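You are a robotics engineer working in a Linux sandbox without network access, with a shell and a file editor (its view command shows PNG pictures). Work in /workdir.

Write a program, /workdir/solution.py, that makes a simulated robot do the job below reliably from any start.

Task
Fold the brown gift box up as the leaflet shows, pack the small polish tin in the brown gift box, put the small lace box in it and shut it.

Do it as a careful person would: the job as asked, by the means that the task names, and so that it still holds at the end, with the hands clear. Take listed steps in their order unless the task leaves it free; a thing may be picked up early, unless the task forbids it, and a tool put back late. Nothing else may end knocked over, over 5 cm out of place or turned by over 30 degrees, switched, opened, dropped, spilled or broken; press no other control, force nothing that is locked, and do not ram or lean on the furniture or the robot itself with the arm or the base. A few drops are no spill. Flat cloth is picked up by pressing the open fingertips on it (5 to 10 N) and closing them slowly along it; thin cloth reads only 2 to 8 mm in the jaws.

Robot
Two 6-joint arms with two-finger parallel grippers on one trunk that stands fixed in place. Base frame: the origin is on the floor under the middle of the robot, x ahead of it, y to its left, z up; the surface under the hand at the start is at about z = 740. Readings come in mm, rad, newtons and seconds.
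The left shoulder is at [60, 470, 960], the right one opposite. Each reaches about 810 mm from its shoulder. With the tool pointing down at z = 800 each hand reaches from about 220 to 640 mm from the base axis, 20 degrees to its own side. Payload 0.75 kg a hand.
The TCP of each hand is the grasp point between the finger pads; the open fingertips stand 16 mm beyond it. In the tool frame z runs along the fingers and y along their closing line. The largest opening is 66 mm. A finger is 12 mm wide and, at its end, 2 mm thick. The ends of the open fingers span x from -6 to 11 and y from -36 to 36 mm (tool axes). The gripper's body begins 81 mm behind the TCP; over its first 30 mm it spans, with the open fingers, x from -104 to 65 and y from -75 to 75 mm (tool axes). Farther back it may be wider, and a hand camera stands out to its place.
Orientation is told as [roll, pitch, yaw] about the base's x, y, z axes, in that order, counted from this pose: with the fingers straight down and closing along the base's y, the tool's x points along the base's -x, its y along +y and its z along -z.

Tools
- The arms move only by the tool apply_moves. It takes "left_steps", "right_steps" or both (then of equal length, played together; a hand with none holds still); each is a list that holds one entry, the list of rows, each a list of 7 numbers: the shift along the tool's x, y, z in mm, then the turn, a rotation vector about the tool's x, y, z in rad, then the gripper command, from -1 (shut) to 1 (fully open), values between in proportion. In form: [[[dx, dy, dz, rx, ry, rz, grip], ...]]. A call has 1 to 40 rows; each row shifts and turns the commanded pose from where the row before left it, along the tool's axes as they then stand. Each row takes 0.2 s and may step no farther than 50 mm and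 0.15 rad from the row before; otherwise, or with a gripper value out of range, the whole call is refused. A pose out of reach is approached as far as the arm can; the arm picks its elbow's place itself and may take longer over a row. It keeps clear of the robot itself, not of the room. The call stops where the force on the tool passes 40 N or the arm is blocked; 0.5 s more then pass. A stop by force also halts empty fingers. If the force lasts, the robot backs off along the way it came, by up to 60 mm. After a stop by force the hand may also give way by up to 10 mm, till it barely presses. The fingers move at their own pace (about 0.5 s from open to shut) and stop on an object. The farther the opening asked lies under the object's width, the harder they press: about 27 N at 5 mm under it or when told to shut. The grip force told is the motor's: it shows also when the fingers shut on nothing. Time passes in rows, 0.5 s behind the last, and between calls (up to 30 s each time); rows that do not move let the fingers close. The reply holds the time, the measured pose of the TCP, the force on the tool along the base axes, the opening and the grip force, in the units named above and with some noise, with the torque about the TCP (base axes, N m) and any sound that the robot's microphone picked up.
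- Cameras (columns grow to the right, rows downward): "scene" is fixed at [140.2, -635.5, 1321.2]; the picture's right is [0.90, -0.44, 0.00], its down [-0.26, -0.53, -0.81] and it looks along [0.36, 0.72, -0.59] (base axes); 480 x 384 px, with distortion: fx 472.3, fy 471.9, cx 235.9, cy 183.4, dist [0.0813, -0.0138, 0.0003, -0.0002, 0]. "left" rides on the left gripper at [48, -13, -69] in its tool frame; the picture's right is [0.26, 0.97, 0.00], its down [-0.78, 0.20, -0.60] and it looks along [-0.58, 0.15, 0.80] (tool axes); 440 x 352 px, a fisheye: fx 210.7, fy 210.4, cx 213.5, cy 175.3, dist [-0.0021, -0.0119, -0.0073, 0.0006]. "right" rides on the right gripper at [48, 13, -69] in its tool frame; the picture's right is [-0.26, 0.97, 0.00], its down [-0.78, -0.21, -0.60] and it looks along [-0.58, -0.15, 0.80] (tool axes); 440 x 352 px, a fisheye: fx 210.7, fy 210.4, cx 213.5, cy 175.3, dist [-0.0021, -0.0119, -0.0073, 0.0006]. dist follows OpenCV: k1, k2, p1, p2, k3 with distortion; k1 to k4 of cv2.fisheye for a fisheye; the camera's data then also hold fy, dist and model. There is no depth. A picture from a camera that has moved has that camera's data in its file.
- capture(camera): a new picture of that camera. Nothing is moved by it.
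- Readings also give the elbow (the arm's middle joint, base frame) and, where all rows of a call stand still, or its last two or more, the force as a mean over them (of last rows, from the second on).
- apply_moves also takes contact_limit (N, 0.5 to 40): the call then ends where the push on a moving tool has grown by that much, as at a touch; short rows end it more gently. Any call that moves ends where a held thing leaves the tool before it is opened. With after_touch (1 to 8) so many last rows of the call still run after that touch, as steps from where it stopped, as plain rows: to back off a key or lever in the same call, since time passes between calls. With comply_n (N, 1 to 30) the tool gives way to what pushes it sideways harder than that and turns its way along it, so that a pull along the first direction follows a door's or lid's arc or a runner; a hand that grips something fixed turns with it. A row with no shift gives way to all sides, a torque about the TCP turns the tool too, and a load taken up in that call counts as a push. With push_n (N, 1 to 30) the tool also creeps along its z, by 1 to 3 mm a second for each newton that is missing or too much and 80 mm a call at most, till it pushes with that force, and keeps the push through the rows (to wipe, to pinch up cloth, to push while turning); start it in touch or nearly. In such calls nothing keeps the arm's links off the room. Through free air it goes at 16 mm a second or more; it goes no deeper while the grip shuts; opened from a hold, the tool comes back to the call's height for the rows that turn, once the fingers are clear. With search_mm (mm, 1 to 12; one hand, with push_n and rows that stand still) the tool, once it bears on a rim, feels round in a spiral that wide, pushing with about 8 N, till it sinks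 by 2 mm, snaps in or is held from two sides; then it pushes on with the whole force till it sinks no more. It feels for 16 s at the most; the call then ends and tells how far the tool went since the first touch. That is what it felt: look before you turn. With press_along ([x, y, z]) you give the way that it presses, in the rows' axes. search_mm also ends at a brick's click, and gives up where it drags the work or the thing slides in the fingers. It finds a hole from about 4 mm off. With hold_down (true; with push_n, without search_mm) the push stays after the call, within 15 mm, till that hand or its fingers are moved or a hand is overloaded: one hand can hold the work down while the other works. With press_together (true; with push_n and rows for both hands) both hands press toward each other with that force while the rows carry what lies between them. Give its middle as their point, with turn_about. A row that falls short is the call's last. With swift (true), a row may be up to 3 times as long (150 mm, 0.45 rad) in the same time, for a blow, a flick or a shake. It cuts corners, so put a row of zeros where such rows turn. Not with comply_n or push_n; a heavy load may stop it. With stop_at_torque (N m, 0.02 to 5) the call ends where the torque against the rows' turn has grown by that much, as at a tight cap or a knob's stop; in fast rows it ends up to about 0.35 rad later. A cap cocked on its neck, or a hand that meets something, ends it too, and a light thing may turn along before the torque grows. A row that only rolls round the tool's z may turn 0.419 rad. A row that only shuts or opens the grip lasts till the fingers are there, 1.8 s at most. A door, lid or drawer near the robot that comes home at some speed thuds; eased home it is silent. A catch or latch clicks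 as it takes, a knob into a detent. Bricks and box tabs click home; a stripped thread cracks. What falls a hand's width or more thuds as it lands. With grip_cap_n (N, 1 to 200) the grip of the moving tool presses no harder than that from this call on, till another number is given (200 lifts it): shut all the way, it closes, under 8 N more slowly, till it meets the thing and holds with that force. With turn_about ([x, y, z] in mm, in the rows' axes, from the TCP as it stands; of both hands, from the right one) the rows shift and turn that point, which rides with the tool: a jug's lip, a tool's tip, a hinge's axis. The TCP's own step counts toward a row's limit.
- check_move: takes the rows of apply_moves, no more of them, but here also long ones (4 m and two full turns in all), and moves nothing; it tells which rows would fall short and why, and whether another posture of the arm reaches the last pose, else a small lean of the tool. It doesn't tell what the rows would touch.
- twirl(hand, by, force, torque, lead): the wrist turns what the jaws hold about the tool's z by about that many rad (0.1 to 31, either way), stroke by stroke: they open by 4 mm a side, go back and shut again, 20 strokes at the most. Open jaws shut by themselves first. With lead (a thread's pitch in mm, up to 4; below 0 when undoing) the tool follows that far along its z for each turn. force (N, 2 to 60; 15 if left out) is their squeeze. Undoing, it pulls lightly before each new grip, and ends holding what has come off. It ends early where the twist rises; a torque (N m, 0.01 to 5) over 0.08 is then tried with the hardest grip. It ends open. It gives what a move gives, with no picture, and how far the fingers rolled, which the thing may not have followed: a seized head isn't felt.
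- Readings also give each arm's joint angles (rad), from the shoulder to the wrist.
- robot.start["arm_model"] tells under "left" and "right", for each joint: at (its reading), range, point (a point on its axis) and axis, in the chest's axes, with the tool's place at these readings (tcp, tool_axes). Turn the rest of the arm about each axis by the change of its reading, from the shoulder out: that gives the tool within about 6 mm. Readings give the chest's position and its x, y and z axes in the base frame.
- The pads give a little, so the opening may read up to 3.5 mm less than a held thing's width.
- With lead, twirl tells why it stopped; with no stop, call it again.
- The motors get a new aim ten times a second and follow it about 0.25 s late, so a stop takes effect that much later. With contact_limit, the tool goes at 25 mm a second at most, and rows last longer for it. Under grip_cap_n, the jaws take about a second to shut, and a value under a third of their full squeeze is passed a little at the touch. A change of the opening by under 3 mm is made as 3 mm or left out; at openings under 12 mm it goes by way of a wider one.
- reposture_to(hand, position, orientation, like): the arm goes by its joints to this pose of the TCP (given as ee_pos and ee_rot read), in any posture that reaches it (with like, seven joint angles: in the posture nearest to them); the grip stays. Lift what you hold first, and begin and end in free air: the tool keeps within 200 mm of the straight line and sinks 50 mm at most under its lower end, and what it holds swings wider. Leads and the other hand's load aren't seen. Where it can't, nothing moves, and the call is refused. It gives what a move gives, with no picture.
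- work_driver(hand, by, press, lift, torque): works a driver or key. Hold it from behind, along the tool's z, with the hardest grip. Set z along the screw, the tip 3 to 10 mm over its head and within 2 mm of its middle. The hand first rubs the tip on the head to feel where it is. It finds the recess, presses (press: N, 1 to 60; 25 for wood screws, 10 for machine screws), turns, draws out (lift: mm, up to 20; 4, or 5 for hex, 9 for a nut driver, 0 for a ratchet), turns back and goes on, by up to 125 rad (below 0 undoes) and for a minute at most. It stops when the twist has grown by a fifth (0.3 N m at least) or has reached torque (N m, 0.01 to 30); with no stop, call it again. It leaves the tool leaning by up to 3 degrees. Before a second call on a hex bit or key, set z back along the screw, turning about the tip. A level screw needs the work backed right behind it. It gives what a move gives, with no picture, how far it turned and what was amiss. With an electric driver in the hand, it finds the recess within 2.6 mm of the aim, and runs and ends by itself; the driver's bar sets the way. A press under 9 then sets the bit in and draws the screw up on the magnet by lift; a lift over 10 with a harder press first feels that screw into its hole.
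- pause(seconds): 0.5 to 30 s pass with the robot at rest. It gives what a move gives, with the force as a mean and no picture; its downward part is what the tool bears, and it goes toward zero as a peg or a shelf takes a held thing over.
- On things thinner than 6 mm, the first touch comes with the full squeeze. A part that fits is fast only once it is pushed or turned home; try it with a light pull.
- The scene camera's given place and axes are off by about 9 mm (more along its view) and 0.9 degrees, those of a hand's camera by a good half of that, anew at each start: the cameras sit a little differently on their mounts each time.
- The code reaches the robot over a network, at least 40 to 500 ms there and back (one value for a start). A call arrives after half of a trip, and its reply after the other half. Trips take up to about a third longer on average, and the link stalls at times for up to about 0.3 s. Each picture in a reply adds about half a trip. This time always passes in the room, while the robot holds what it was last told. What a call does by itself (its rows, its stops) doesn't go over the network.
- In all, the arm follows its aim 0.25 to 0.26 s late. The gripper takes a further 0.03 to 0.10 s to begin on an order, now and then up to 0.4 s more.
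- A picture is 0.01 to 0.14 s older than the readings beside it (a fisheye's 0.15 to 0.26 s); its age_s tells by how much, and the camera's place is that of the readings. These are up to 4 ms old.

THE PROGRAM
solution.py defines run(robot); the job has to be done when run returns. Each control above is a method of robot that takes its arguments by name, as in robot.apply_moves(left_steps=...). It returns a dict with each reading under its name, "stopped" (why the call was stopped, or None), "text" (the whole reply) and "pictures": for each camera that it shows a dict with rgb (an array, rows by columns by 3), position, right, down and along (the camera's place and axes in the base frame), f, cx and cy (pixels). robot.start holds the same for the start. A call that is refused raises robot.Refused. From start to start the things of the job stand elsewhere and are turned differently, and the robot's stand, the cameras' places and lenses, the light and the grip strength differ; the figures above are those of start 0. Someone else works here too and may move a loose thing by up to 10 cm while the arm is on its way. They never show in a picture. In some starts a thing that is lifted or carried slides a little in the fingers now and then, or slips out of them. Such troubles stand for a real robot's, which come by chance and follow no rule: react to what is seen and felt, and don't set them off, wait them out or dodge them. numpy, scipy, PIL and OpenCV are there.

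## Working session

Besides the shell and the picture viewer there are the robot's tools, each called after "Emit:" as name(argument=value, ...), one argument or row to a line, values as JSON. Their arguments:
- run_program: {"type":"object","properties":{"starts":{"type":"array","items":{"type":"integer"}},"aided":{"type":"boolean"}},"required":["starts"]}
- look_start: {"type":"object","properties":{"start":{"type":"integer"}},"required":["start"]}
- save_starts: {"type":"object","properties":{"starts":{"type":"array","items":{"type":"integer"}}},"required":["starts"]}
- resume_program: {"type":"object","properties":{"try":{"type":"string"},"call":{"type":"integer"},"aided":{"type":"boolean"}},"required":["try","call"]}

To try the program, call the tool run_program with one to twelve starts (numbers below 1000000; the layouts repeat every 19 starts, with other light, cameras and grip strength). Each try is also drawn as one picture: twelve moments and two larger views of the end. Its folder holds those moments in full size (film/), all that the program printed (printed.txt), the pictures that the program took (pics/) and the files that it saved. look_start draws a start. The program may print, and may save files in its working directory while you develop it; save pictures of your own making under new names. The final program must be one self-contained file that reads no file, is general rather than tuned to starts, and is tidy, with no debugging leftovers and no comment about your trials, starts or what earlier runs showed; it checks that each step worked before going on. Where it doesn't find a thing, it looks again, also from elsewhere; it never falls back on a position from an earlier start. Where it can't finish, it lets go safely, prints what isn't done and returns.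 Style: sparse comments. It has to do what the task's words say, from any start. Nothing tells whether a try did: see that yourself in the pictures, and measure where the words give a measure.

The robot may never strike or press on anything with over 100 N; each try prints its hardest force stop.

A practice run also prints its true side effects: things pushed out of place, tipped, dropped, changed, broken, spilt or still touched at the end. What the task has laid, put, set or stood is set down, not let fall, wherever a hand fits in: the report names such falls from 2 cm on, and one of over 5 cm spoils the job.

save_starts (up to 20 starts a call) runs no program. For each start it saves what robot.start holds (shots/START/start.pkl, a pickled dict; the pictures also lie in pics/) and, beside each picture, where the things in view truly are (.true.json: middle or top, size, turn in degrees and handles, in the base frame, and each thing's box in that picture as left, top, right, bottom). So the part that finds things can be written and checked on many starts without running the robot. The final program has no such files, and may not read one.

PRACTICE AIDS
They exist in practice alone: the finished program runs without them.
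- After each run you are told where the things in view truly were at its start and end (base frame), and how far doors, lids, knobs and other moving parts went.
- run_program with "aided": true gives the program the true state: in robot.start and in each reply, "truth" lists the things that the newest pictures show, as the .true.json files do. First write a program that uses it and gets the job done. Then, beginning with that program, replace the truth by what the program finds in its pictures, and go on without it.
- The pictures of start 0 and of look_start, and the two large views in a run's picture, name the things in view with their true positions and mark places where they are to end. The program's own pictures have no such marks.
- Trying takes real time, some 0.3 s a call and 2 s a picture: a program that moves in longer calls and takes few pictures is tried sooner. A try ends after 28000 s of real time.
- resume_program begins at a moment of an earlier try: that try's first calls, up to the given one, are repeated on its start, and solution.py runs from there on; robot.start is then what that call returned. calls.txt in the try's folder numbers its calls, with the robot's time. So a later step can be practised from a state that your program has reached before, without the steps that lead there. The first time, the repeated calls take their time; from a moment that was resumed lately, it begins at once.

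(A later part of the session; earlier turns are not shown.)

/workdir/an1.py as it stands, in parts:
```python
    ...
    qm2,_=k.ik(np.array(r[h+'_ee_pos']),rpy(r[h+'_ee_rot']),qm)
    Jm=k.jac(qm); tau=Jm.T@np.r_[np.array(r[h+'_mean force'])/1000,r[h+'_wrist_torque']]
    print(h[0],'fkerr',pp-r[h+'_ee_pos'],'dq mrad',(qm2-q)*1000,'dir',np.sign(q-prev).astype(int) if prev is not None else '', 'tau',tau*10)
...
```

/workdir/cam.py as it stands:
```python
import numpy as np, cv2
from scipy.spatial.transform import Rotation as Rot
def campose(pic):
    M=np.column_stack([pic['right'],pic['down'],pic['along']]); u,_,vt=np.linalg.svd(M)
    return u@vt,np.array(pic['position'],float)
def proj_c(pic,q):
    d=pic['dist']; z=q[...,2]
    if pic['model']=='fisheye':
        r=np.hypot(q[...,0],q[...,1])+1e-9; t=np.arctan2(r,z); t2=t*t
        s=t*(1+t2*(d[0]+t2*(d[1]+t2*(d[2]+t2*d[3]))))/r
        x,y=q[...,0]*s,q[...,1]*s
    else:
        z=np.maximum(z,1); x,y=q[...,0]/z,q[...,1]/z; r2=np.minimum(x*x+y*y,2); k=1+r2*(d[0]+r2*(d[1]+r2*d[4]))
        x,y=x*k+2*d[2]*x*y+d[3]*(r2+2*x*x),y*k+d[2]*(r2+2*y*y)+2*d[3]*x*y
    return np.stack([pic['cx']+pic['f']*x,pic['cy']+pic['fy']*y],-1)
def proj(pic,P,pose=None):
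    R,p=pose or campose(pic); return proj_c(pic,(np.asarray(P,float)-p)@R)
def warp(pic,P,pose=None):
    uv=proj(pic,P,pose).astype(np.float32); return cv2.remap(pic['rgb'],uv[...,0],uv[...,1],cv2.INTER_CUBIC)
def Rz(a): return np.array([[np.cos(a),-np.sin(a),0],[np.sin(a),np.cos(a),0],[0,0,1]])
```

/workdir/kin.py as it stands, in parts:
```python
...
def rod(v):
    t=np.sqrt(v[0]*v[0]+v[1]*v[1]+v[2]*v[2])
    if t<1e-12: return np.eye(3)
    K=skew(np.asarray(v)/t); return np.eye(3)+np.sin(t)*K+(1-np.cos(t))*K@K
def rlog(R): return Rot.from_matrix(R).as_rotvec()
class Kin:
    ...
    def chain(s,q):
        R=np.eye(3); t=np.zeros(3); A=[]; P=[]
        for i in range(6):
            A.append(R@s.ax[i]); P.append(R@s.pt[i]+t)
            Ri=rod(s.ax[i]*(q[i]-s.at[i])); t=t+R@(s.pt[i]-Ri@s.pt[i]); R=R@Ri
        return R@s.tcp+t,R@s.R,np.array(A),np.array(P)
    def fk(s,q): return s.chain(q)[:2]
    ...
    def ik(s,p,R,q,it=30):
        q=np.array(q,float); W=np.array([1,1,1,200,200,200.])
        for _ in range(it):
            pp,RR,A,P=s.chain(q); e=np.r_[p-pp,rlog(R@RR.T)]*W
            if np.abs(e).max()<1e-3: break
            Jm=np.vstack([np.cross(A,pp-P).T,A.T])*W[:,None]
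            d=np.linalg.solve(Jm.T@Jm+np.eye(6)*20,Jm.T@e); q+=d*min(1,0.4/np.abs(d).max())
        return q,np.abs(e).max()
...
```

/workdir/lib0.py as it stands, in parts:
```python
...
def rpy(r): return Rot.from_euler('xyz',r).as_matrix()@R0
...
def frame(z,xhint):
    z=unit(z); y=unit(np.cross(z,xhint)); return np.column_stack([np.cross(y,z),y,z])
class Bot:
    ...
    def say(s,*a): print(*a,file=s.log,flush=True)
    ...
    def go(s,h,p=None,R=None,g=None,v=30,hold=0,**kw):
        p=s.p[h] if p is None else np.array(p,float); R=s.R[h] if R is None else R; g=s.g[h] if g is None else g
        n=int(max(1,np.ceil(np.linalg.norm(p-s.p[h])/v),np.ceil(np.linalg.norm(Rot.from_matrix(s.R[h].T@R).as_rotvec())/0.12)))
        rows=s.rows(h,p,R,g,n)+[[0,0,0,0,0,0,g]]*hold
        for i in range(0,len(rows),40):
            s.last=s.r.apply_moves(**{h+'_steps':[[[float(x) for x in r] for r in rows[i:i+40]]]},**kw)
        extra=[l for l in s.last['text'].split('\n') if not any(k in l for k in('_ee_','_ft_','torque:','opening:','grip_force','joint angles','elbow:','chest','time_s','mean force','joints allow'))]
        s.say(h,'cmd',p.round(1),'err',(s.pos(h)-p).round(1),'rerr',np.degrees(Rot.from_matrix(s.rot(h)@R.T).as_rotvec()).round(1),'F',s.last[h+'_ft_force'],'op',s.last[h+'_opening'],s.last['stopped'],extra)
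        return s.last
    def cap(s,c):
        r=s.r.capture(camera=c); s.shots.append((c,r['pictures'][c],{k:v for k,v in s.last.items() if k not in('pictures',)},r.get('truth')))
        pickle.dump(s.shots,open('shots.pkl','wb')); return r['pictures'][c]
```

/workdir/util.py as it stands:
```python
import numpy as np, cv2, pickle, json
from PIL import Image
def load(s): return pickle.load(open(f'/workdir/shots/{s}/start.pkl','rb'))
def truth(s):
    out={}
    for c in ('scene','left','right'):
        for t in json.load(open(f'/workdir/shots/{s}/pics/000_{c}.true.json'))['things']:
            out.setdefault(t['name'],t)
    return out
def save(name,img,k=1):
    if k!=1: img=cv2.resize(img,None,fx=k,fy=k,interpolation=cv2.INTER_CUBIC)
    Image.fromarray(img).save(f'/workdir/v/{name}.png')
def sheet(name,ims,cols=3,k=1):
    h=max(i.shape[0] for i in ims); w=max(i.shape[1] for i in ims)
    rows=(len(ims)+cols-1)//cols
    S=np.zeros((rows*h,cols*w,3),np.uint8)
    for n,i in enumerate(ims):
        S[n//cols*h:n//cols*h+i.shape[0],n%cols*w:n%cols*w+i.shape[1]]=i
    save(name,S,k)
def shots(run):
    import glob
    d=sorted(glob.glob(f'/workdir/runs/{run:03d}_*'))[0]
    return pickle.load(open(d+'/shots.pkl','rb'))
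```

View /workdir/v/a.png

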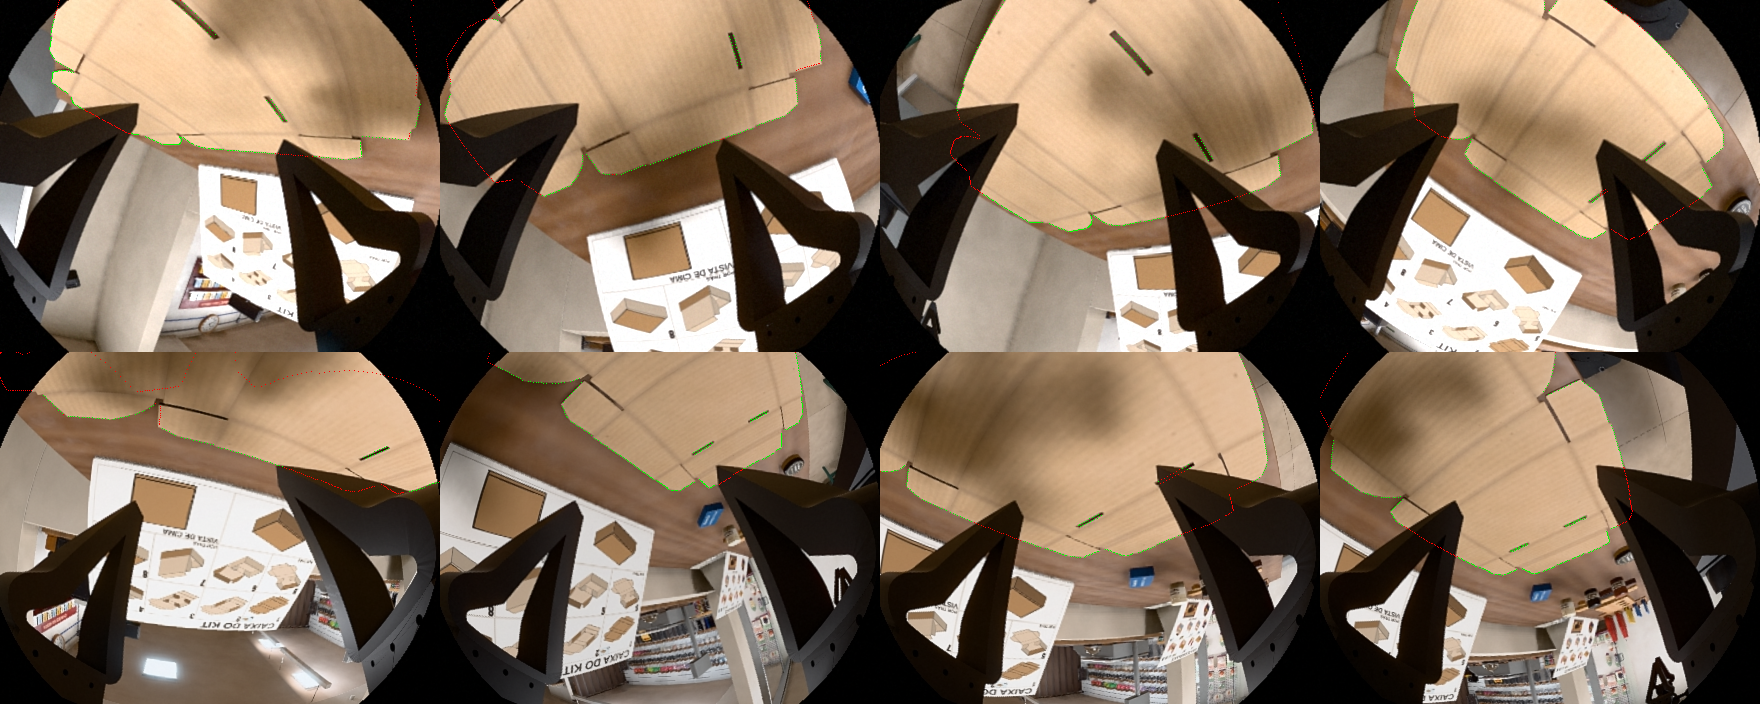

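```bash
cd /workdir; cat > an3.py <<'E'
from util import *; from flat import *; from kin import *; from lib0 import rpy
from scipy.optimize import least_squares
np.set_printoptions(precision=1,suppress=True,linewidth=200)
S=shots(4); st,data=pickle.load(open('runs/004_start0/data.pkl','rb')); F=pickle.load(open('fit4.pkl','rb'))
K={h:Kin(st,h) for h in('left','right')}
obs={'left':[],'right':[]}; prev=None
for (c,pic,r,_),(c,pose,C,g,n),d in zip(S,F,data):
    q=np.array(r[c+'_joint angles'])[J]; k=K[c]; pe,Re=np.array(r[c+'_ee_pos']),rpy(r[c+'_ee_rot'])
    q,_=k.ik(pe,Re,q); R,p=campose(pic); dr=np.sign(q-prev) if prev is not None else q*0; prev=q
    if g>130: obs[c].append((q,Re.T@R,Re.T@(p-pe),pose,C,dr))
def grav(k,q):
    p,R,A,P=k.chain(q); com=[(P[1]+P[2])/2,(P[2]+P[4])/2,p-R[:,2]*130-R[:,0]*10]; m=[.8,.9,.9]; first=[1,2,5]
    return np.array([sum(mm*A[j]@np.cross((c-P[j])/1000,[0,0,-9.81]) for c,mm,f in zip(com,m,first) if j<=f) for j in range(6)])
def run(use):
    def res(x,show=False):
        out=[]; RB=Rz(np.radians(175)+x[2]); pB=np.array([395+x[0],29+x[1],740.])
        for n,h in enumerate(('left','right')):
            y=x[3+n*30:33+n*30]; k=K[h]; E=[]
            for q,Rm,pm,pose,C,dr in obs[h]:
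                g=grav(k,q)
                p,R=k.fk(q+y[:6]+y[12:18]*g*use[0]+y[18:24]*np.tanh(g/.02)*use[1]+y[24:30]*dr*use[2]); pc=p+R@(pm+y[6:9]); Rc=R@rod(y[9:12])@Rm
                e=np.r_[pose[1]-RB.T@(pc-pB),rlog(pose[0]@(RB.T@Rc).T)]; E.append(e*[1,1,1,57,57,57])
                out+=list(np.linalg.solve(np.linalg.cholesky(C*.25+np.diag([.3]*3+[.002]*3)**2),e))
            if show: print(h,'rms',np.sqrt((np.array(E)**2).mean(0)).round(2).tolist(),'\n off',np.degrees(y[:6]),'cam',y[6:9],np.degrees(y[9:12]),'flex',np.degrees(y[12:18]).round(2).tolist(),'play',np.degrees(y[18:24]).round(2).tolist(),'dir',np.degrees(y[24:30]).round(2).tolist())
            out+=list(y/([.03]*6+[4]*3+[.01]*3+[.02]*18))
        return np.r_[out,x[:2]/.3,x[2]/.005]
    s=least_squares(res,np.zeros(63),x_scale=np.r_[1,1,.01,([.01]*6+[1]*3+[.01]*21)*2]); print(use,s.cost,s.x[:3]*[1,1,57]); res(s.x,True)
for u in((0,0,0),(1,0,0),(1,1,0),(1,1,1)): run(u)
print(obs['left'][0][1:3],obs['right'][0][1:3])
E
time python3 an3.py
```

```text
(0, 0, 0) 118.31078351076322 [ 1.   0.5 -0.3]
left rms [0.97, 0.56, 0.49, 0.06, 0.2, 0.12] 
 off [ 0.7 -0.   0.4 -2.  -1.3  3. ] cam [-7.8  3.7  2.7] [-0.3 -0.1 -0.3] flex [0.0, 0.0, 0.0, -0.0, -0.0, -0.0] play [0.0, -0.0, -0.0, 0.0, -0.0, 0.0] dir [0.0, 0.0, 0.0, 0.0, -0.0, -0.0]
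right rms [1.0, 0.37, 0.73, 0.12, 0.21, 0.09] 
 off [ 0.1  0.3 -0.4 -0.1  0.   0.2] cam [-4.6  2.1  0.7] [-0.3  0.2 -0.1] flex [0.0, 0.0, 0.0, 0.0, 0.0, 0.0] play [0.0, 0.0, 0.0, 0.0, 0.0, 0.0] dir [0.0, 0.0, 0.0, 0.0, 0.0, 0.0]
(1, 0, 0) 115.08022293514507 [ 1.   0.5 -0.4]
left rms [0.98, 0.55, 0.48, 0.06, 0.19, 0.12] 
 off [ 0.7  0.   0.3 -2.  -1.3  3. ] cam [-7.8  3.7  2.7] [-0.3 -0.1 -0.3] flex [-0.0, -0.01, 0.03, 0.07, 0.04, 0.04] play [0.0, 0.0, 0.0, 0.0, -0.0, 0.0] dir [-0.0, 0.0, -0.0, 0.0, -0.0, 0.0]
right rms [1.03, 0.34, 0.72, 0.12, 0.2, 0.1] 
 off [ 0.1  0.5 -0.7 -0.1  0.   0.2] cam [-4.6  2.1  0.5] [-0.3  0.2 -0. ] flex [-0.0, -0.02, 0.08, -0.12, -0.12, -1.25] play [0.0, 0.0, 0.0, 0.0, 0.0, 0.0] dir [0.0, 0.0, 0.0, 0.0, 0.0, 0.0]
(1, 1, 0) 113.9209064034412 [ 1.   0.5 -0.4]
left rms [0.98, 0.54, 0.48, 0.06, 0.2, 0.12] 
 off [ 0.7  0.   0.2 -2.  -1.3  3. ] cam [-7.8  3.7  2.7] [-0.3 -0.1 -0.3] flex [0.0, -0.01, 0.03, -0.12, 0.03, -0.05] play [0.0, 0.01, 0.08, 0.03, 0.0, 0.0] dir [-0.0, -0.0, -0.0, 0.0, -0.0, 0.0]
right rms [1.03, 0.34, 0.73, 0.12, 0.2, 0.1] 
 off [ 0.1  0.4 -0.5 -0.1 -0.   0.2] cam [-4.6  2.1  0.4] [-0.3  0.2 -0. ] flex [0.0, -0.02, 0.09, -0.13, -0.27, -0.58] play [-0.0, 0.16, -0.21, -0.01, 0.05, -0.07] dir [0.0, 0.0, 0.0, 0.0, 0.0, 0.0]
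(1, 1, 1) 111.72546142842126 [ 1.   0.5 -0.4]
left rms [0.99, 0.54, 0.46, 0.07, 0.2, 0.11] 
 off [ 0.7 -0.   0.2 -2.  -1.3  3. ] cam [-7.8  3.6  2.6] [-0.3 -0.1 -0.3] flex [0.0, -0.0, 0.04, -0.07, 0.13, -0.04] play [0.0, -0.0, 0.07, 0.02, -0.01, 0.01] dir [-0.01, -0.01, 0.0, -0.02, 0.02, -0.04]
right rms [1.03, 0.35, 0.74, 0.11, 0.2, 0.1] 
 off [ 0.1  0.3 -0.4 -0.1 -0.   0.2] cam [-4.6  2.1  0.4] [-0.3  0.2 -0. ] flex [-0.0, -0.02, 0.07, -0.11, -0.28, -0.58] play [0.0, 0.15, -0.2, -0.01, 0.05, -0.08] dir [-0.0, -0.01, -0.01, 0.02, -0.01, 0.02]
(array([[ 0.3, -0.8, -0.6],
       [ 1. ,  0.2,  0.2],
       [ 0. , -0.6,  0.8]]), array([ 47.4, -12.9, -69.5])) (array([[-0.3, -0.8, -0.6],
       [ 1. , -0.2, -0.2],
       [-0. , -0.6,  0.8]]), array([ 47.4,  12.7, -68.7]))
real	0m41.219s
user	0m43.660s
sys	0m0.098s
```

```bash
cd /workdir
cat > solution.py <<'E'
import sys; sys.path.insert(0,'/workdir')
from lib0 import *; from kin import *
def run(robot):
    b=Bot(robot); rng=np.random.default_rng(2); data=[]
    K={h:Kin(robot.start,h) for h in b.p}
    for h,sg in(('right',-1),('left',1)):
        b.p[h]=np.array([330,sg*300,1000.]); b.R[h]=rpy([0,0,0])
        b.last=robot.reposture_to(hand=h,position=list(b.p[h]),orientation=[0,0,0]); b.say(b.last['text'])
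    for h,sg in(('left',1),('right',-1)):
        k=K[h]; q=k.ik(b.p[h],b.R[h],k.at)[0]; n=0
        while n<70:
            p=np.array([rng.uniform(290,500),sg*rng.uniform(-80,200),rng.uniform(790,880)])
            az=np.arctan2(p[1]-sg*470,p[0]-60); tilt=rng.uniform(0,0.9); a2=az+rng.uniform(-.9,.9)
            z=np.array([np.sin(tilt)*np.cos(a2),np.sin(tilt)*np.sin(a2),-np.cos(tilt)])
            a3=az+rng.uniform(-1.3,1.3)
            R=frame(z,[-np.cos(a3),-np.sin(a3),0])
            if n%5:
                p,R=k.fk(q+rng.choice([-1,1],6)*[.02,.05,.04,.04,.04,.04])
                if p[2]<785: continue
            ok=True; qq=q.copy(); rv=rlog(R@b.R[h].T)
            for t in np.linspace(0,1,8):
                o,qq=k.ok(b.p[h]+t*(p-b.p[h]),rod(rv*t)@b.R[h],qq,0.05); ok&=o
            if not ok or abs(qq[4])<0.4: continue
            q=qq; n+=1
            r=b.go(h,p,R,v=10 if n%5!=1 else 30); r2=b.go(h,hold=3); data.append((h,p,R,q,r,r2))
        b.go(h,[330,sg*300,1000],rpy([0,0,0]))
    pickle.dump((robot.start,data),open('data.pkl','wb'))
    b.go('right',[380,-90,880],rpy([0,0,0]))
    b.go('left',[420,40,900],rpy([0,-1.0,-1.57]))
    b.go('left',[390,-10,895]); b.cap('left'); b.cap('right')
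    b.go('left',[420,40,900])
    b.go('right',R=rpy([0,0,1.57])); b.go('left',[390,-10,895]);b.cap('left'); b.cap('right')
    b.go('right',g=0,hold=4);b.cap('left'); b.cap('right')
    b.go('right',g=-1,hold=4);b.cap('left'); b.cap('right')
E
```

```text
(no output)
```

Emit:
run_program(
  starts=[0],
)

```text
start 0: the program ran to its end; ended at 488 s after 300 calls; force stops 0; side effects: none; picture: runs/005_start0/film.png
truly, at the start (base frame, mm): brown gift box middle [395.0, 29.0, 741.0], turned 175.0 degrees; small polish tin middle [316.0, 283.0, 749.0], turned -86.0 degrees; brown gift box inside top [395.0, 28.0, 743.0], turned 175.0 degrees; small lace box middle [538.0, 285.0, 749.0], turned -131.0 degrees; shoe cream jar middle [378.0, 455.0, 766.0], turned -85.0 degrees; shoe cream jar middle [463.0, 455.0, 766.0], turned -100.0 degrees; brown gift box right back ear middle [277.0, -50.0, 741.0], turned to 0.0 degrees (shut 90.0, open 0.0); brown gift box right side middle [285.0, 40.0, 741.0], turned to 0.0 degrees (shut 90.0, open 0.0); shoe cream jar middle [548.0, 455.0, 766.0], turned -70.0 degrees; brown gift box back wall middle [387.0, -61.0, 741.0], turned to -0.0 degrees (shut 90.0, open 0.0); brown gift box right lid wing middle [279.0, -140.0, 741.0], turned to 0.0 degrees (shut 90.0, open 0.0); foot rest middle [403.0, 540.0, 753.0], turned 0.0 degrees; brown gift box lid middle [379.0, -146.0, 741.0], turned to -0.0 degrees (shut 90.0, open 0.0); brown gift box right front ear middle [293.0, 132.0, 741.0], turned to -0.0 degrees (shut 90.0, open 0.0); brown gift box inner wall middle [408.0, 174.0, 741.0], turned to -0.0 degrees (shut 90.0, open 0.0); thumb nut middle [528.0, 540.0, 747.0], turned 0.0 degrees
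truly, at the end (base frame, mm): brown gift box middle [392.0, 32.0, 742.0], turned 175.0 degrees; small polish tin middle [316.0, 283.0, 749.0], turned -86.0 degrees; brown gift box inside top [391.0, 30.0, 743.0], turned 175.0 degrees; brown gift box back wall middle [383.0, -59.0, 742.0], turned to 0.0 degrees (shut 90.0, open 0.0); brown gift box lid middle [375.0, -144.0, 742.0], turned to -0.0 degrees (shut 90.0, open 0.0); brown gift box right lid wing middle [276.0, -137.0, 742.0], turned to 0.0 degrees (shut 90.0, open 0.0); brown gift box right back ear middle [273.0, -48.0, 742.0], turned to 0.0 degrees (shut 90.0, open 0.0); brown gift box left lid wing middle [475.0, -156.0, 742.0], turned to 0.0 degrees (shut 90.0, open 0.0); brown gift box left back ear middle [493.0, -68.0, 742.0], turned to 0.1 degrees (shut 90.0, open 0.0); brown gift box right side middle [281.0, 42.0, 742.0], turned to 0.1 degrees (shut 90.0, open 0.0); brown gift box lid flap middle [368.0, -224.0, 741.0], turned to 0.0 degrees (shut 90.0, open 0.0); brown gift box left side middle [502.0, 22.0, 742.0], turned to 0.0 degrees (shut 90.0, open 0.0); brown gift box front wall middle [400.0, 122.0, 741.0], turned to 0.0 degrees (shut 90.0, open 0.0); brown gift box wall top middle [402.0, 150.0, 741.0], turned to 0.0 degrees (shut 90.0, open 0.0); brown gift box right front ear middle [290.0, 134.0, 742.0], turned to 0.0 degrees (shut 90.0, open 0.0); brown gift box left front ear middle [510.0, 114.0, 742.0], turned to 0.1 degrees (shut 90.0, open 0.0)
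truly, parts that move: brown gift box right back ear turns from 90 (shut) to 0 (open) degrees: 0 at the start, 0 to 0 on the way, 0 at the end; brown gift box right side turns from 90 (shut) to 0 (open) degrees: 0 at the start, 0 to 0.1 on the way, 0.1 at the end; brown gift box back wall turns from 90 (shut) to 0 (open) degrees: -0 at the start, -0 to -0 on the way, 0 at the end; brown gift box right lid wing turns from 90 (shut) to 0 (open) degrees: 0 at the start, 0 to 0 on the way, 0 at the end; brown gift box lid turns from 90 (shut) to 0 (open) degrees: -0 at the start, -0 to -0 on the way, -0 at the end; brown gift box right front ear turns from 90 (shut) to 0 (open) degrees: -0 at the start, -0 to -0 on the way, 0 at the end; brown gift box inner wall turns from 90 (shut) to 0 (open) degrees: -0 at the start, -0 to -0 on the way, 0 at the end; brown gift box lid flap turns from 90 (shut) to 0 (open) degrees: 0 at the start, 0 to 0 on the way, 0 at the end
```

```bash
cd /workdir; cat > an4.py <<'E'
from util import *; from kin import *; from lib0 import rpy
np.set_printoptions(precision=1,suppress=True,linewidth=200)
st,data=pickle.load(open('runs/005_start0/data.pkl','rb'))
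K={h:Kin(st,h) for h in('left','right')}
def grav(k,q):
    p,R,A,P=k.chain(q); com=[(P[1]+P[2])/2,(P[2]+P[4])/2,p-R[:,2]*130-R[:,0]*10]; m=[.8,.9,.9]; first=[1,2,5]
    return np.array([sum(mm*A[j]@np.cross((c-P[j])/1000,[0,0,-9.81]) for c,mm,f in zip(com,m,first) if j<=f) for j in range(6)])
for hh in K:
    D=[];prev=None
    for n,(h,p,R,q,r,r2) in enumerate([d for d in data if d[0]==hh]):
        k=K[h]; f=lambda r:k.ik(np.array(r[h+'_ee_pos']),rpy(r[h+'_ee_rot']),q)[0]
        if n%5: D.append(((f(r)-q)*1000,(f(r2)-q)*1000,np.sign(q-prev),grav(k,q),n%5==1))
        prev=q
        if r['stopped'] or 'reach' in r['text']: print(n,r['stopped'])
    a,b,s,g,fast=[np.array(x) for x in zip(*D)]
    for j in range(6):
        out=[]
        for d in(1,-1):
            m=s[:,j]==d; A=np.c_[np.ones(m.sum()),g[m,j]-g[:,j].mean()]; c=np.linalg.lstsq(A,b[m,j],rcond=None)[0]
            out.append(f'dir{d:+d}: first {a[m,j].mean():5.1f}±{a[m,j].std():.1f} settled {b[m,j].mean():5.1f}±{b[m,j].std():.1f} slope {c[1]:5.1f} res {(b[m,j]-A@c).std():.1f}')
        print(hh[0],j,f'g {g[:,j].mean():5.1f}±{g[:,j].std():.1f}',*out)
S=shots(5); sheet('a',[S[i][1]['rgb'] for i in(0,2,6,3,5,7)],3,1.4)
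E
python3 an4.py; tail -9 runs/005_start0/log.txt
```

```text
l 0 g   0.0±0.0 dir+1: first  -3.7±2.0 settled  -2.9±1.7 slope   0.0 res 1.7 dir-1: first   2.7±1.3 settled   2.2±1.2 slope   0.0 res 1.2
l 1 g   8.7±1.1 dir+1: first   4.1±4.2 settled   5.5±3.6 slope   2.1 res 2.6 dir-1: first  49.7±5.9 settled  47.8±5.7 slope   4.9 res 2.5
l 2 g   3.8±0.3 dir+1: first  -3.4±4.8 settled  -1.5±4.5 slope  -0.9 res 4.5 dir-1: first  11.3±4.3 settled   9.4±4.0 slope  -0.4 res 4.0
l 3 g  -0.1±0.2 dir+1: first  -4.6±5.4 settled  -3.8±4.9 slope  20.6 res 3.3 dir-1: first   2.5±5.3 settled   1.0±4.8 slope  22.7 res 2.9
l 4 g   0.1±0.1 dir+1: first  -2.4±3.7 settled  -1.3±3.7 slope   8.8 res 3.5 dir-1: first   8.5±3.1 settled   7.0±2.9 slope   1.9 res 2.8
l 5 g   0.0±0.0 dir+1: first  -3.5±6.6 settled  -2.2±6.4 slope  60.9 res 6.1 dir-1: first   2.3±4.8 settled   1.0±3.7 slope  54.3 res 3.4
r 0 g   0.0±0.0 dir+1: first  -2.5±1.6 settled  -2.2±1.6 slope   0.0 res 1.6 dir-1: first   2.8±1.6 settled   2.6±1.6 slope   0.0 res 1.6
r 1 g   8.7±1.4 dir+1: first   4.5±2.6 settled   5.8±3.2 slope   0.3 res 3.1 dir-1: first  48.4±5.9 settled  47.3±5.5 slope   3.4 res 3.2
r 2 g   3.7±0.6 dir+1: first   1.6±5.4 settled   3.5±5.8 slope   1.0 res 5.8 dir-1: first  15.5±6.8 settled  12.7±9.3 slope   2.1 res 9.2
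r 3 g   0.0±0.2 dir+1: first  -3.8±5.1 settled  -2.5±5.7 slope   3.5 res 5.7 dir-1: first   3.6±4.9 settled   2.8±4.9 slope  16.4 res 4.1
r 4 g   0.1±0.1 dir+1: first  -6.1±4.9 settled  -4.6±4.3 slope   0.6 res 4.3 dir-1: first   3.7±4.6 settled   2.8±5.9 slope  -2.7 res 5.9
r 5 g   0.0±0.0 dir+1: first  -2.5±5.2 settled  -1.6±6.0 slope -33.0 res 5.9 dir-1: first   4.4±5.5 settled   2.9±5.0 slope -26.4 res 4.9
right cmd [ 330. -300. 1000.] err [ -2.2  -1.  -13.4] rerr [-1.1  1.8  0.6] F [1.6, 1.0, -4.4] op 66.1 None []
right cmd [380. -90. 880.] err [-1.3 -5.3 -6. ] rerr [-0.5  0.5  0.2] F [-5.7, -7.0, -1.3] op 66.1 None []
left cmd [420.  40. 900.] err [-4.3  3.3 -6.6] rerr [ 1.   0.7 -0.1] F [-7.3, 4.6, 2.3] op 66.1 None []
left cmd [390. -10. 895.] err [-3.2  3.4 -7.4] rerr [ 0.8  0.5 -0.6] F [-6.6, 6.4, 1.5] op 66.1 None []
left cmd [420.  40. 900.] err [ -2.1   0.9 -21.8] rerr [1.4 1.8 0.1] F [6.9, -5.8, -4.7] op 66.1 None []
right cmd [380. -90. 880.] err [-1.4 -3.8 -6.5] rerr [-0.8  0.6 -0.6] F [-0.4, -1.0, 1.9] op 66.1 None []
left cmd [390. -10. 895.] err [-3.4  5.7 -9.2] rerr [ 1.   0.7 -0.6] F [-5.2, 5.2, 2.3] op 66.1 None []
right cmd [380. -90. 880.] err [-1.  -3.7 -7. ] rerr [-0.7  0.5 -0.1] F [1.2, 0.9, 1.1] op 33.1 None []
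right cmd [380. -90. 880.] err [-1.3 -3.6 -7.3] rerr [-0.7  0.6 -0.1] F [-1.9, -1.6, 1.0] op 0.0 None []
```

View /workdir/v/a.png

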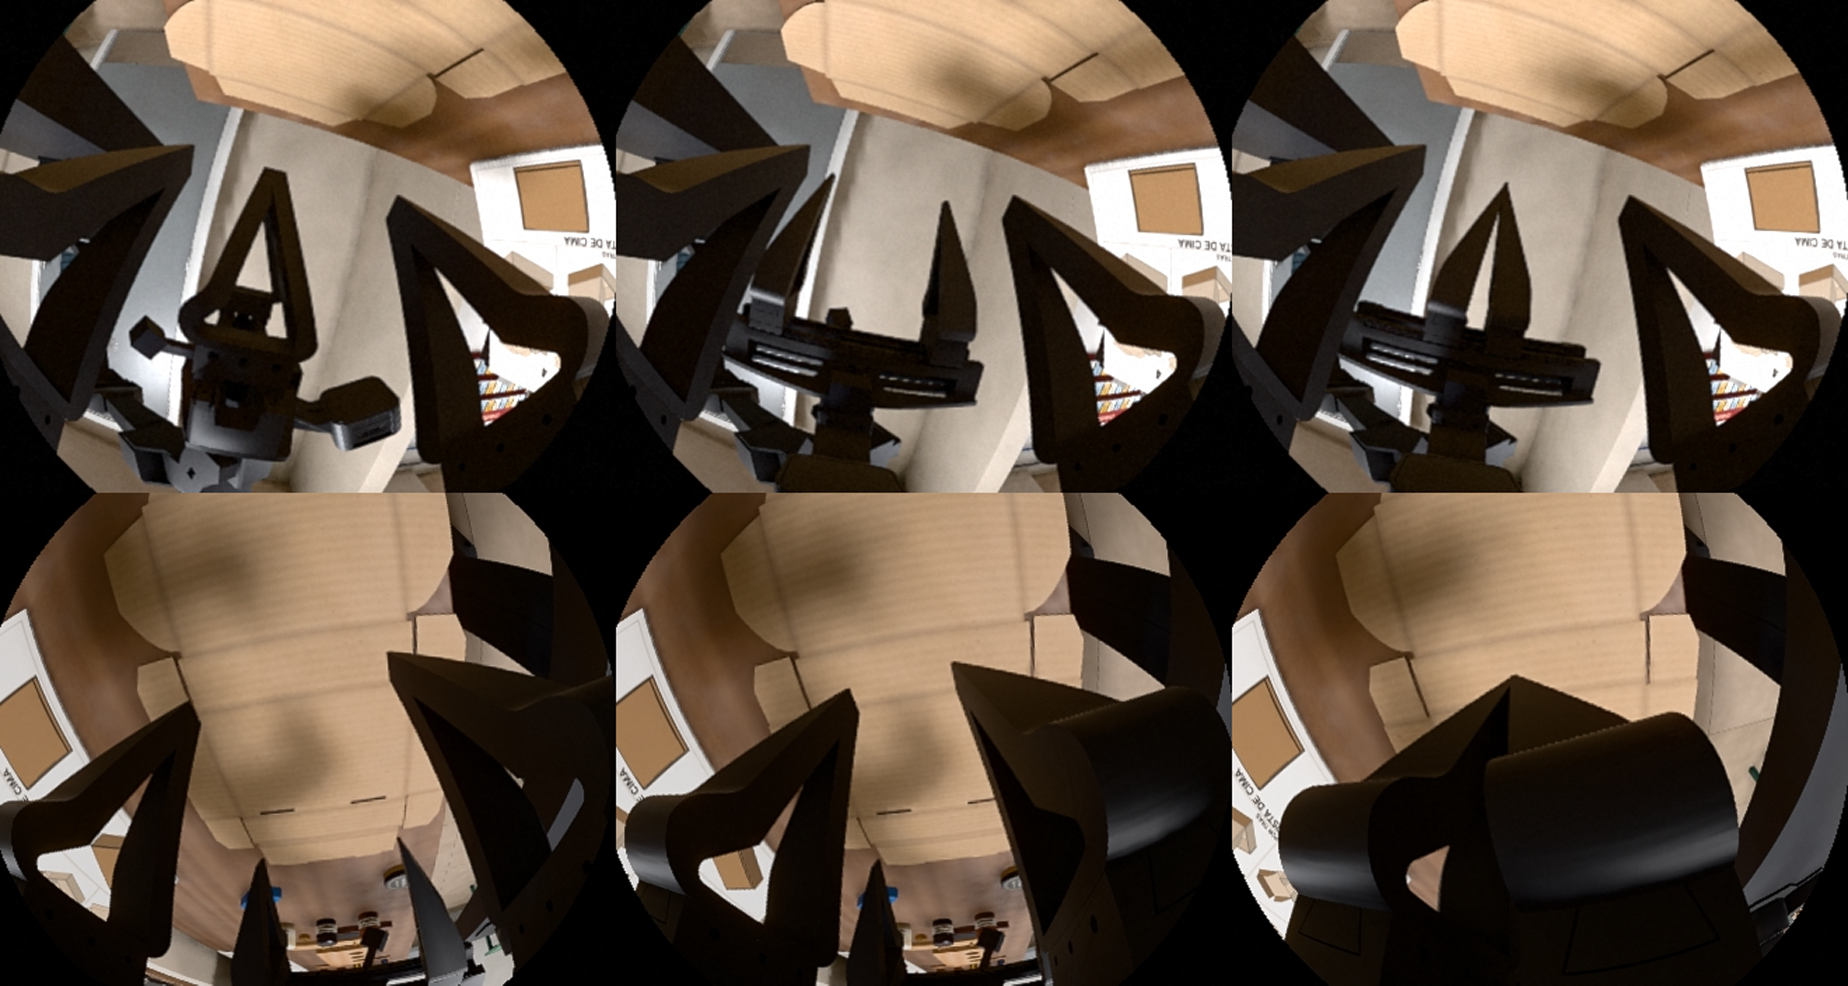

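```bash
cd /workdir; cat > an5.py <<'E'
from util import *; from kin import *; from lib0 import rpy; from cam import *
st,_=pickle.load(open('runs/005_start0/data.pkl','rb')); K={h:Kin(st,h) for h in('left','right')}
OFF={'left':np.radians([.7,0,.4,-2,-1.3,3]),'right':np.radians([.1,.3,-.4,-.1,0,.2])}
CAM={'left':([-7.8,3.7,2.7],np.radians([-.3,-.1,-.3])),'right':([-4.6,2.1,.7],np.radians([-.3,.2,-.1]))}
def tool(h,r):
    pe,Re=np.array(r[h+'_ee_pos']),rpy(r[h+'_ee_rot']); q,_=K[h].ik(pe,Re,np.array(r[h+'_joint angles'])[J]); return K[h].fk(q+OFF[h]),pe,Re
def cam(h,pic,r):
    (p,R),pe,Re=tool(h,r); Rc,pc=campose(pic); return R@rod(CAM[h][1])@Re.T@Rc,p+R@(Re.T@(pc-pe)+CAM[h][0])
S=shots(5); k=4
def view(i,of,plane,c):
    h,pic,r,_=S[i]; (p,R),_,_=tool(of,r); A,Z=np.meshgrid(np.arange(-80,80,1/k),np.arange(-120,30,1/k))
    P=np.stack([A,A*0+c,Z] if plane=='xz' else [A*0+c,A,Z],-1)@R.T+p
    im=(255*(warp(pic,P,cam(h,pic,r))/255.)**.6).astype(np.uint8)
    for a in range(-80,81,10):
        for z in range(-120,31,10): cv2.circle(im,((a+80)*k,(z+120)*k),2 if a==0 or z==0 else 1,(0,0,255),-1)
    return im
sheet('a',[view(0,'right','xz',35),view(2,'right','yz',0),view(6,'right','yz',0),view(3,'right','xz',-33),view(5,'right','xz',-16.5),view(0,'left','xz',33)],3)
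E
python3 an5.py
```

```text
(no output)
```

View /workdir/v/a.png

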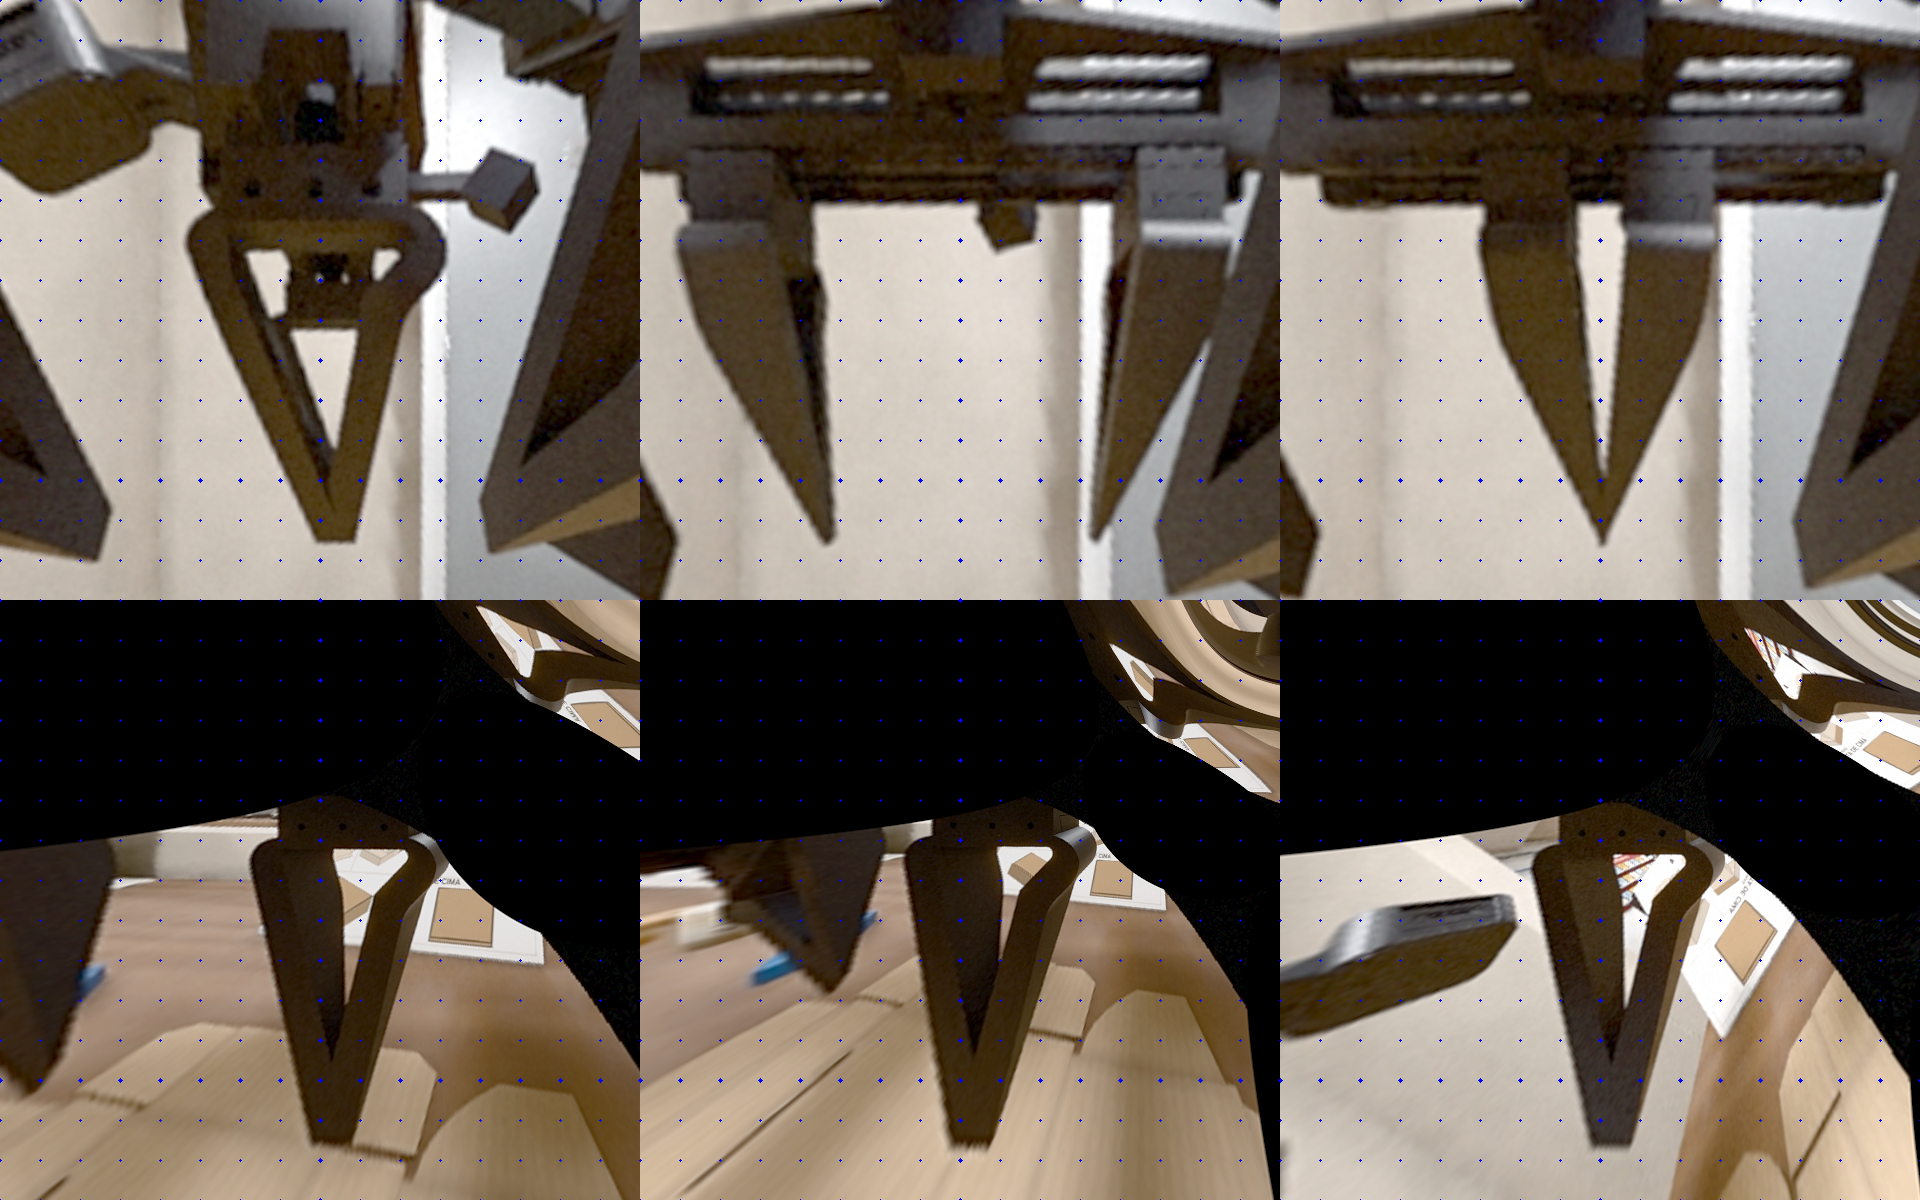

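```bash
cd /workdir
cat > ctl.py <<'E'
import numpy as np, pickle
from scipy.spatial.transform import Rotation as Rot
from kin import *
R0=np.diag([-1.,1,-1]); TIP=np.array([3.,0,16]); HANDS=('left','right'); rad=np.radians
def rpy(r): return Rot.from_euler('xyz',r).as_matrix()@R0
def unit(v): v=np.asarray(v,float); return v/np.linalg.norm(v)
def Rz(a): return rod([0,0,a])
def ori(az,tilt,spin=0):
    """tool leaning toward azimuth az by tilt; spin 0: fisheye below/behind, fingers close level"""
    return Rz(rad(az))@rod([0,-rad(tilt),0])@R0@Rz(rad(spin))
class Arm:
    def __init__(s,start,h):
        s.h=h; s.k=Kin(start,h); s.off=np.zeros(6); s.g=1.
        s.lag=np.array([[-2.5,5.5,0,-3,-3,-2],[2.5,47.5,11,2,5,2]])/1000; s.dir=np.zeros(6,int); s.read(start)
    def read(s,r):
        s.q=s.k.ik(np.array(r[s.h+'_ee_pos']),rpy(r[s.h+'_ee_rot']),np.array(r[s.h+'_joint angles'])[J])[0]; s.open=r[s.h+'_opening']
    def tip(s,q=None):
        p,R=s.k.fk((s.q if q is None else q)+s.off); return p+R@TIP,R
    def solve(s,p,R,q):
        q,e=s.k.ik(p-R@TIP,R,q+s.off); return q-s.off,e
    def lagat(s,q,d):
        p,R,A,P=s.k.chain(q); r=lambda c:A[1]@np.cross(c-P[1],[0,0,-9.81e-3])
        g=.8*r((P[1]+P[2])/2)+.9*r((P[2]+P[4])/2)+.9*r(p-R[:,2]*130)
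        l=s.lag[d,np.arange(6)].copy(); l[1]+=(g-8.7)*(.0015,.0043)[d[1]]; return l
    def rows(s,poses):
        out=[]
        for p,R,g in poses:
            q,e=s.solve(p,R,s.qd); d=q-s.qd
            if e>1: raise ValueError(f'{s.h} no ik {p}')
            s.dir=np.where(abs(d)>2e-4,d<0,s.dir).astype(int); s.qd=q; s.qc=q-s.lagat(q,s.dir)
            if np.any(s.qc<s.k.rng[:,0]+.005) or np.any(s.qc>s.k.rng[:,1]-.005): raise ValueError(f'{s.h} limit {p} {s.qc}')
            pc,Rc=s.k.fk(s.qc); out.append([*map(float,s.Rc.T@(pc-s.pc)),*map(float,rlog(s.Rc.T@Rc)),float(g)]); s.pc,s.Rc,s.g=pc,Rc,g
            s.p,s.R=np.array(p,float),R
        return out
class Bot:
    def __init__(s,robot,state=None):
        s.r=robot; s.last=robot.start; s.log=open('log.txt','w'); s.shots=[]; s.n=0; s.B=np.eye(3),np.zeros(3); s.states={}
        if state: s.arm,s.n,s.B=pickle.loads(state)
        else: s.arm={h:Arm(robot.start,h) for h in HANDS}
    def keep(s):
        s.n+=1; s.states[s.n]=pickle.dumps((s.arm,s.n,s.B)); pickle.dump(s.states,open('states.pkl','wb'))
    def say(s,*a): print(*a,file=s.log,flush=True)
    def sync(s,h,p,R):
        a=s.arm[h]; a.pc,a.Rc=np.array(p,float),R
        s.last=s.r.reposture_to(hand=h,position=list(map(float,p)),orientation=list(map(float,Rot.from_matrix(R@R0).as_euler('xyz'))))
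        a.read(s.last); a.qd=a.q.copy(); a.p,a.R=a.tip(); s.keep()
    def W(s,p): return s.B[0]@np.array(p,float)+s.B[1]
    def angles(s,t=None):
        t=t or s.last.get('truth') or []
        for x in t:
            if x['name']=='brown gift box': box=f"box {x['centre']} {x['yaw']} {x['tilt']}"; break
        else: box=''
        return box+' '+' '.join(''.join(w[0] if len(x['name'].split())>4 else w for w in x['name'].split()[3:])+f"={x['now']:.0f}" for x in sorted(t,key=lambda x:x['name']) if 'now' in x and abs(x['now'])>.7)
    def move(s,left=None,right=None,v=22,hold=0,fix=0,quiet=False,tag='',**kw):
        """waypoints (p,R,g) in the box frame; None keeps"""
        paths={h:([w] if isinstance(w,tuple) else w) for h,w in(('left',left),('right',right)) if w is not None}
        cur={h:(s.arm[h].p,s.arm[h].R,s.arm[h].g) for h in paths}; dense={h:[] for h in paths}
        for i in range(max(map(len,paths.values()))):
            nxt={}; n=1
            for h,w in paths.items():
                p,R,g=(tuple(w[min(i,len(w)-1)])+(None,None))[:3]; c=cur[h]
                nxt[h]=(c[0] if p is None else s.W(p),c[1] if R is None else s.B[0]@R,c[2] if g is None else g)
                n=max(n,np.ceil(np.linalg.norm(nxt[h][0]-c[0])/v),np.ceil(np.linalg.norm(rlog(c[1].T@nxt[h][1]))/min(.09,v/100)))
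            for h in paths:
                c,d=cur[h],nxt[h]; rv=rlog(c[1].T@d[1])
                dense[h]+=[(c[0]+(d[0]-c[0])*t,c[1]@rod(rv*t),c[2]+(d[2]-c[2])*t) for t in np.arange(1,n+1)/n]
            cur=nxt
        s.send({h:s.arm[h].rows(dense[h]+dense[h][-1:]*hold) for h in paths},**kw)
        for _ in range(fix):
            rows={}
            for h in paths:
                a=s.arm[h]
                if np.linalg.norm(a.tip()[0]-a.p)<.8: continue
                e=a.qd-a.q; same=(e<0)==a.dir; a.lag[a.dir,np.arange(6)]-=e*np.where(same,.8,.7)
                a.qd=np.where(same|(abs(e)<.0015),a.qd,a.q); rows[h]=a.rows([(a.p,a.R,a.g)])
            if rows: s.send(rows)
        if not quiet: s.report(paths,tag)
    def report(s,hs,tag=''):
        extra=[l for l in s.last['text'].split('\n') if not any(k in l for k in('_ee_','_ft_','torque:','opening:','grip_force','joint angles','elbow:','chest','time_s','mean force','joints allow'))]
        o=[]
        for h in hs:
            a=s.arm[h]; p,R=a.tip(); f=lambda v:'('+','.join(f'{x:.1f}' for x in v)+')'
            o.append(f'{h[0].upper()} {f(s.B[0].T@(p-s.B[1]))} e{f(s.B[0].T@(p-a.p))} r{np.degrees(np.linalg.norm(rlog(R@a.R.T))):.1f} o{a.open:.0f}')
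        s.say(s.n,tag,*o,s.angles(),*extra)
    def send(s,rows,**kw):
        n=max(map(len,rows.values()))
        for i in range(0,n,40):
            s.last=s.r.apply_moves(**{h+'_steps':[r[i:i+40]] for h,r in rows.items()},**kw)
            for a in s.arm.values(): a.read(s.last)
            s.keep()
            if s.last['stopped']: s.say('STOP',s.last['stopped'])
    def cap(s,*cs):
        for c in cs:
            r=s.r.capture(camera=c); s.shots.append((c,r['pictures'][c],{h:a.q.copy() for h,a in s.arm.items()},r.get('truth'),{h:a.open for h,a in s.arm.items()})); s.keep()
            s.say(s.n,'pic',len(s.shots)-1,c,s.angles(r.get('truth')))
        pickle.dump(s.shots,open('shots.pkl','wb')); return r
    def boxfrom(s,t):
        x=[x for x in t if x['name']=='brown gift box'][0]; s.B=Rz(rad(x['yaw'])),np.array([*x['centre'][:2],740.])
def state(run,n):
    import glob
    return pickle.load(open(glob.glob(f'/workdir/runs/{run:03d}_*')[0]+'/states.pkl','rb'))[n]
def begin0(robot):
    b=Bot(robot); b.arm['left'].off=rad([.7,0,.4,-2,-1.3,3]); b.arm['right'].off=rad([.1,.3,-.4,-.1,0,.2])
    b.sync('right',[330,-250,950],rpy([0,0,0])); b.sync('left',[330,250,950],rpy([0,0,0]))
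    b.B=Rz(rad(175)),np.array([395,29,740.]); return b
E
cat > solution.py <<'E'
import sys; sys.path.insert(0,'/workdir')
from ctl import *
def run(robot):
    b=begin0(robot)
    # box frame: left arm comes from -y,+x ; azimuths: left arm points to ~130, right to ~-120
    b.move(right=([0,60,90],ori(-110,35,0),1),left=([0,-200,90],ori(90,45,90),1),fix=2)
    b.cap('right','left','scene')
    b.move(right=([0,-30,15],None,-1),fix=2)
    for z in(6,2,-2,-6,-12): b.move(right=([0,-30,z],),v=5)
    # lower finger tip is 33 mm from the middle
    R=ori(90,50,90); y=R[:,1]*np.sign(-R[2,1]); print(R,y)
    f=lambda p:np.array(p)-y*33
    b.move(left=(f([0,-185,15]),R),fix=2)
    for z in(5,1,-2,-4): b.move(left=(f([0,-185,z]),),v=4)
    b.cap('left')
    for yy in(-175,-170,-165,-160,-155,-150): b.move(left=(f([0,yy,-4]),),v=3)
    b.cap('left','scene')
    for z in(0,4,10,20): b.move(left=(f([0,-150,z]),),v=3)
    b.cap('left','scene')
E
```

```text
(no output)
```

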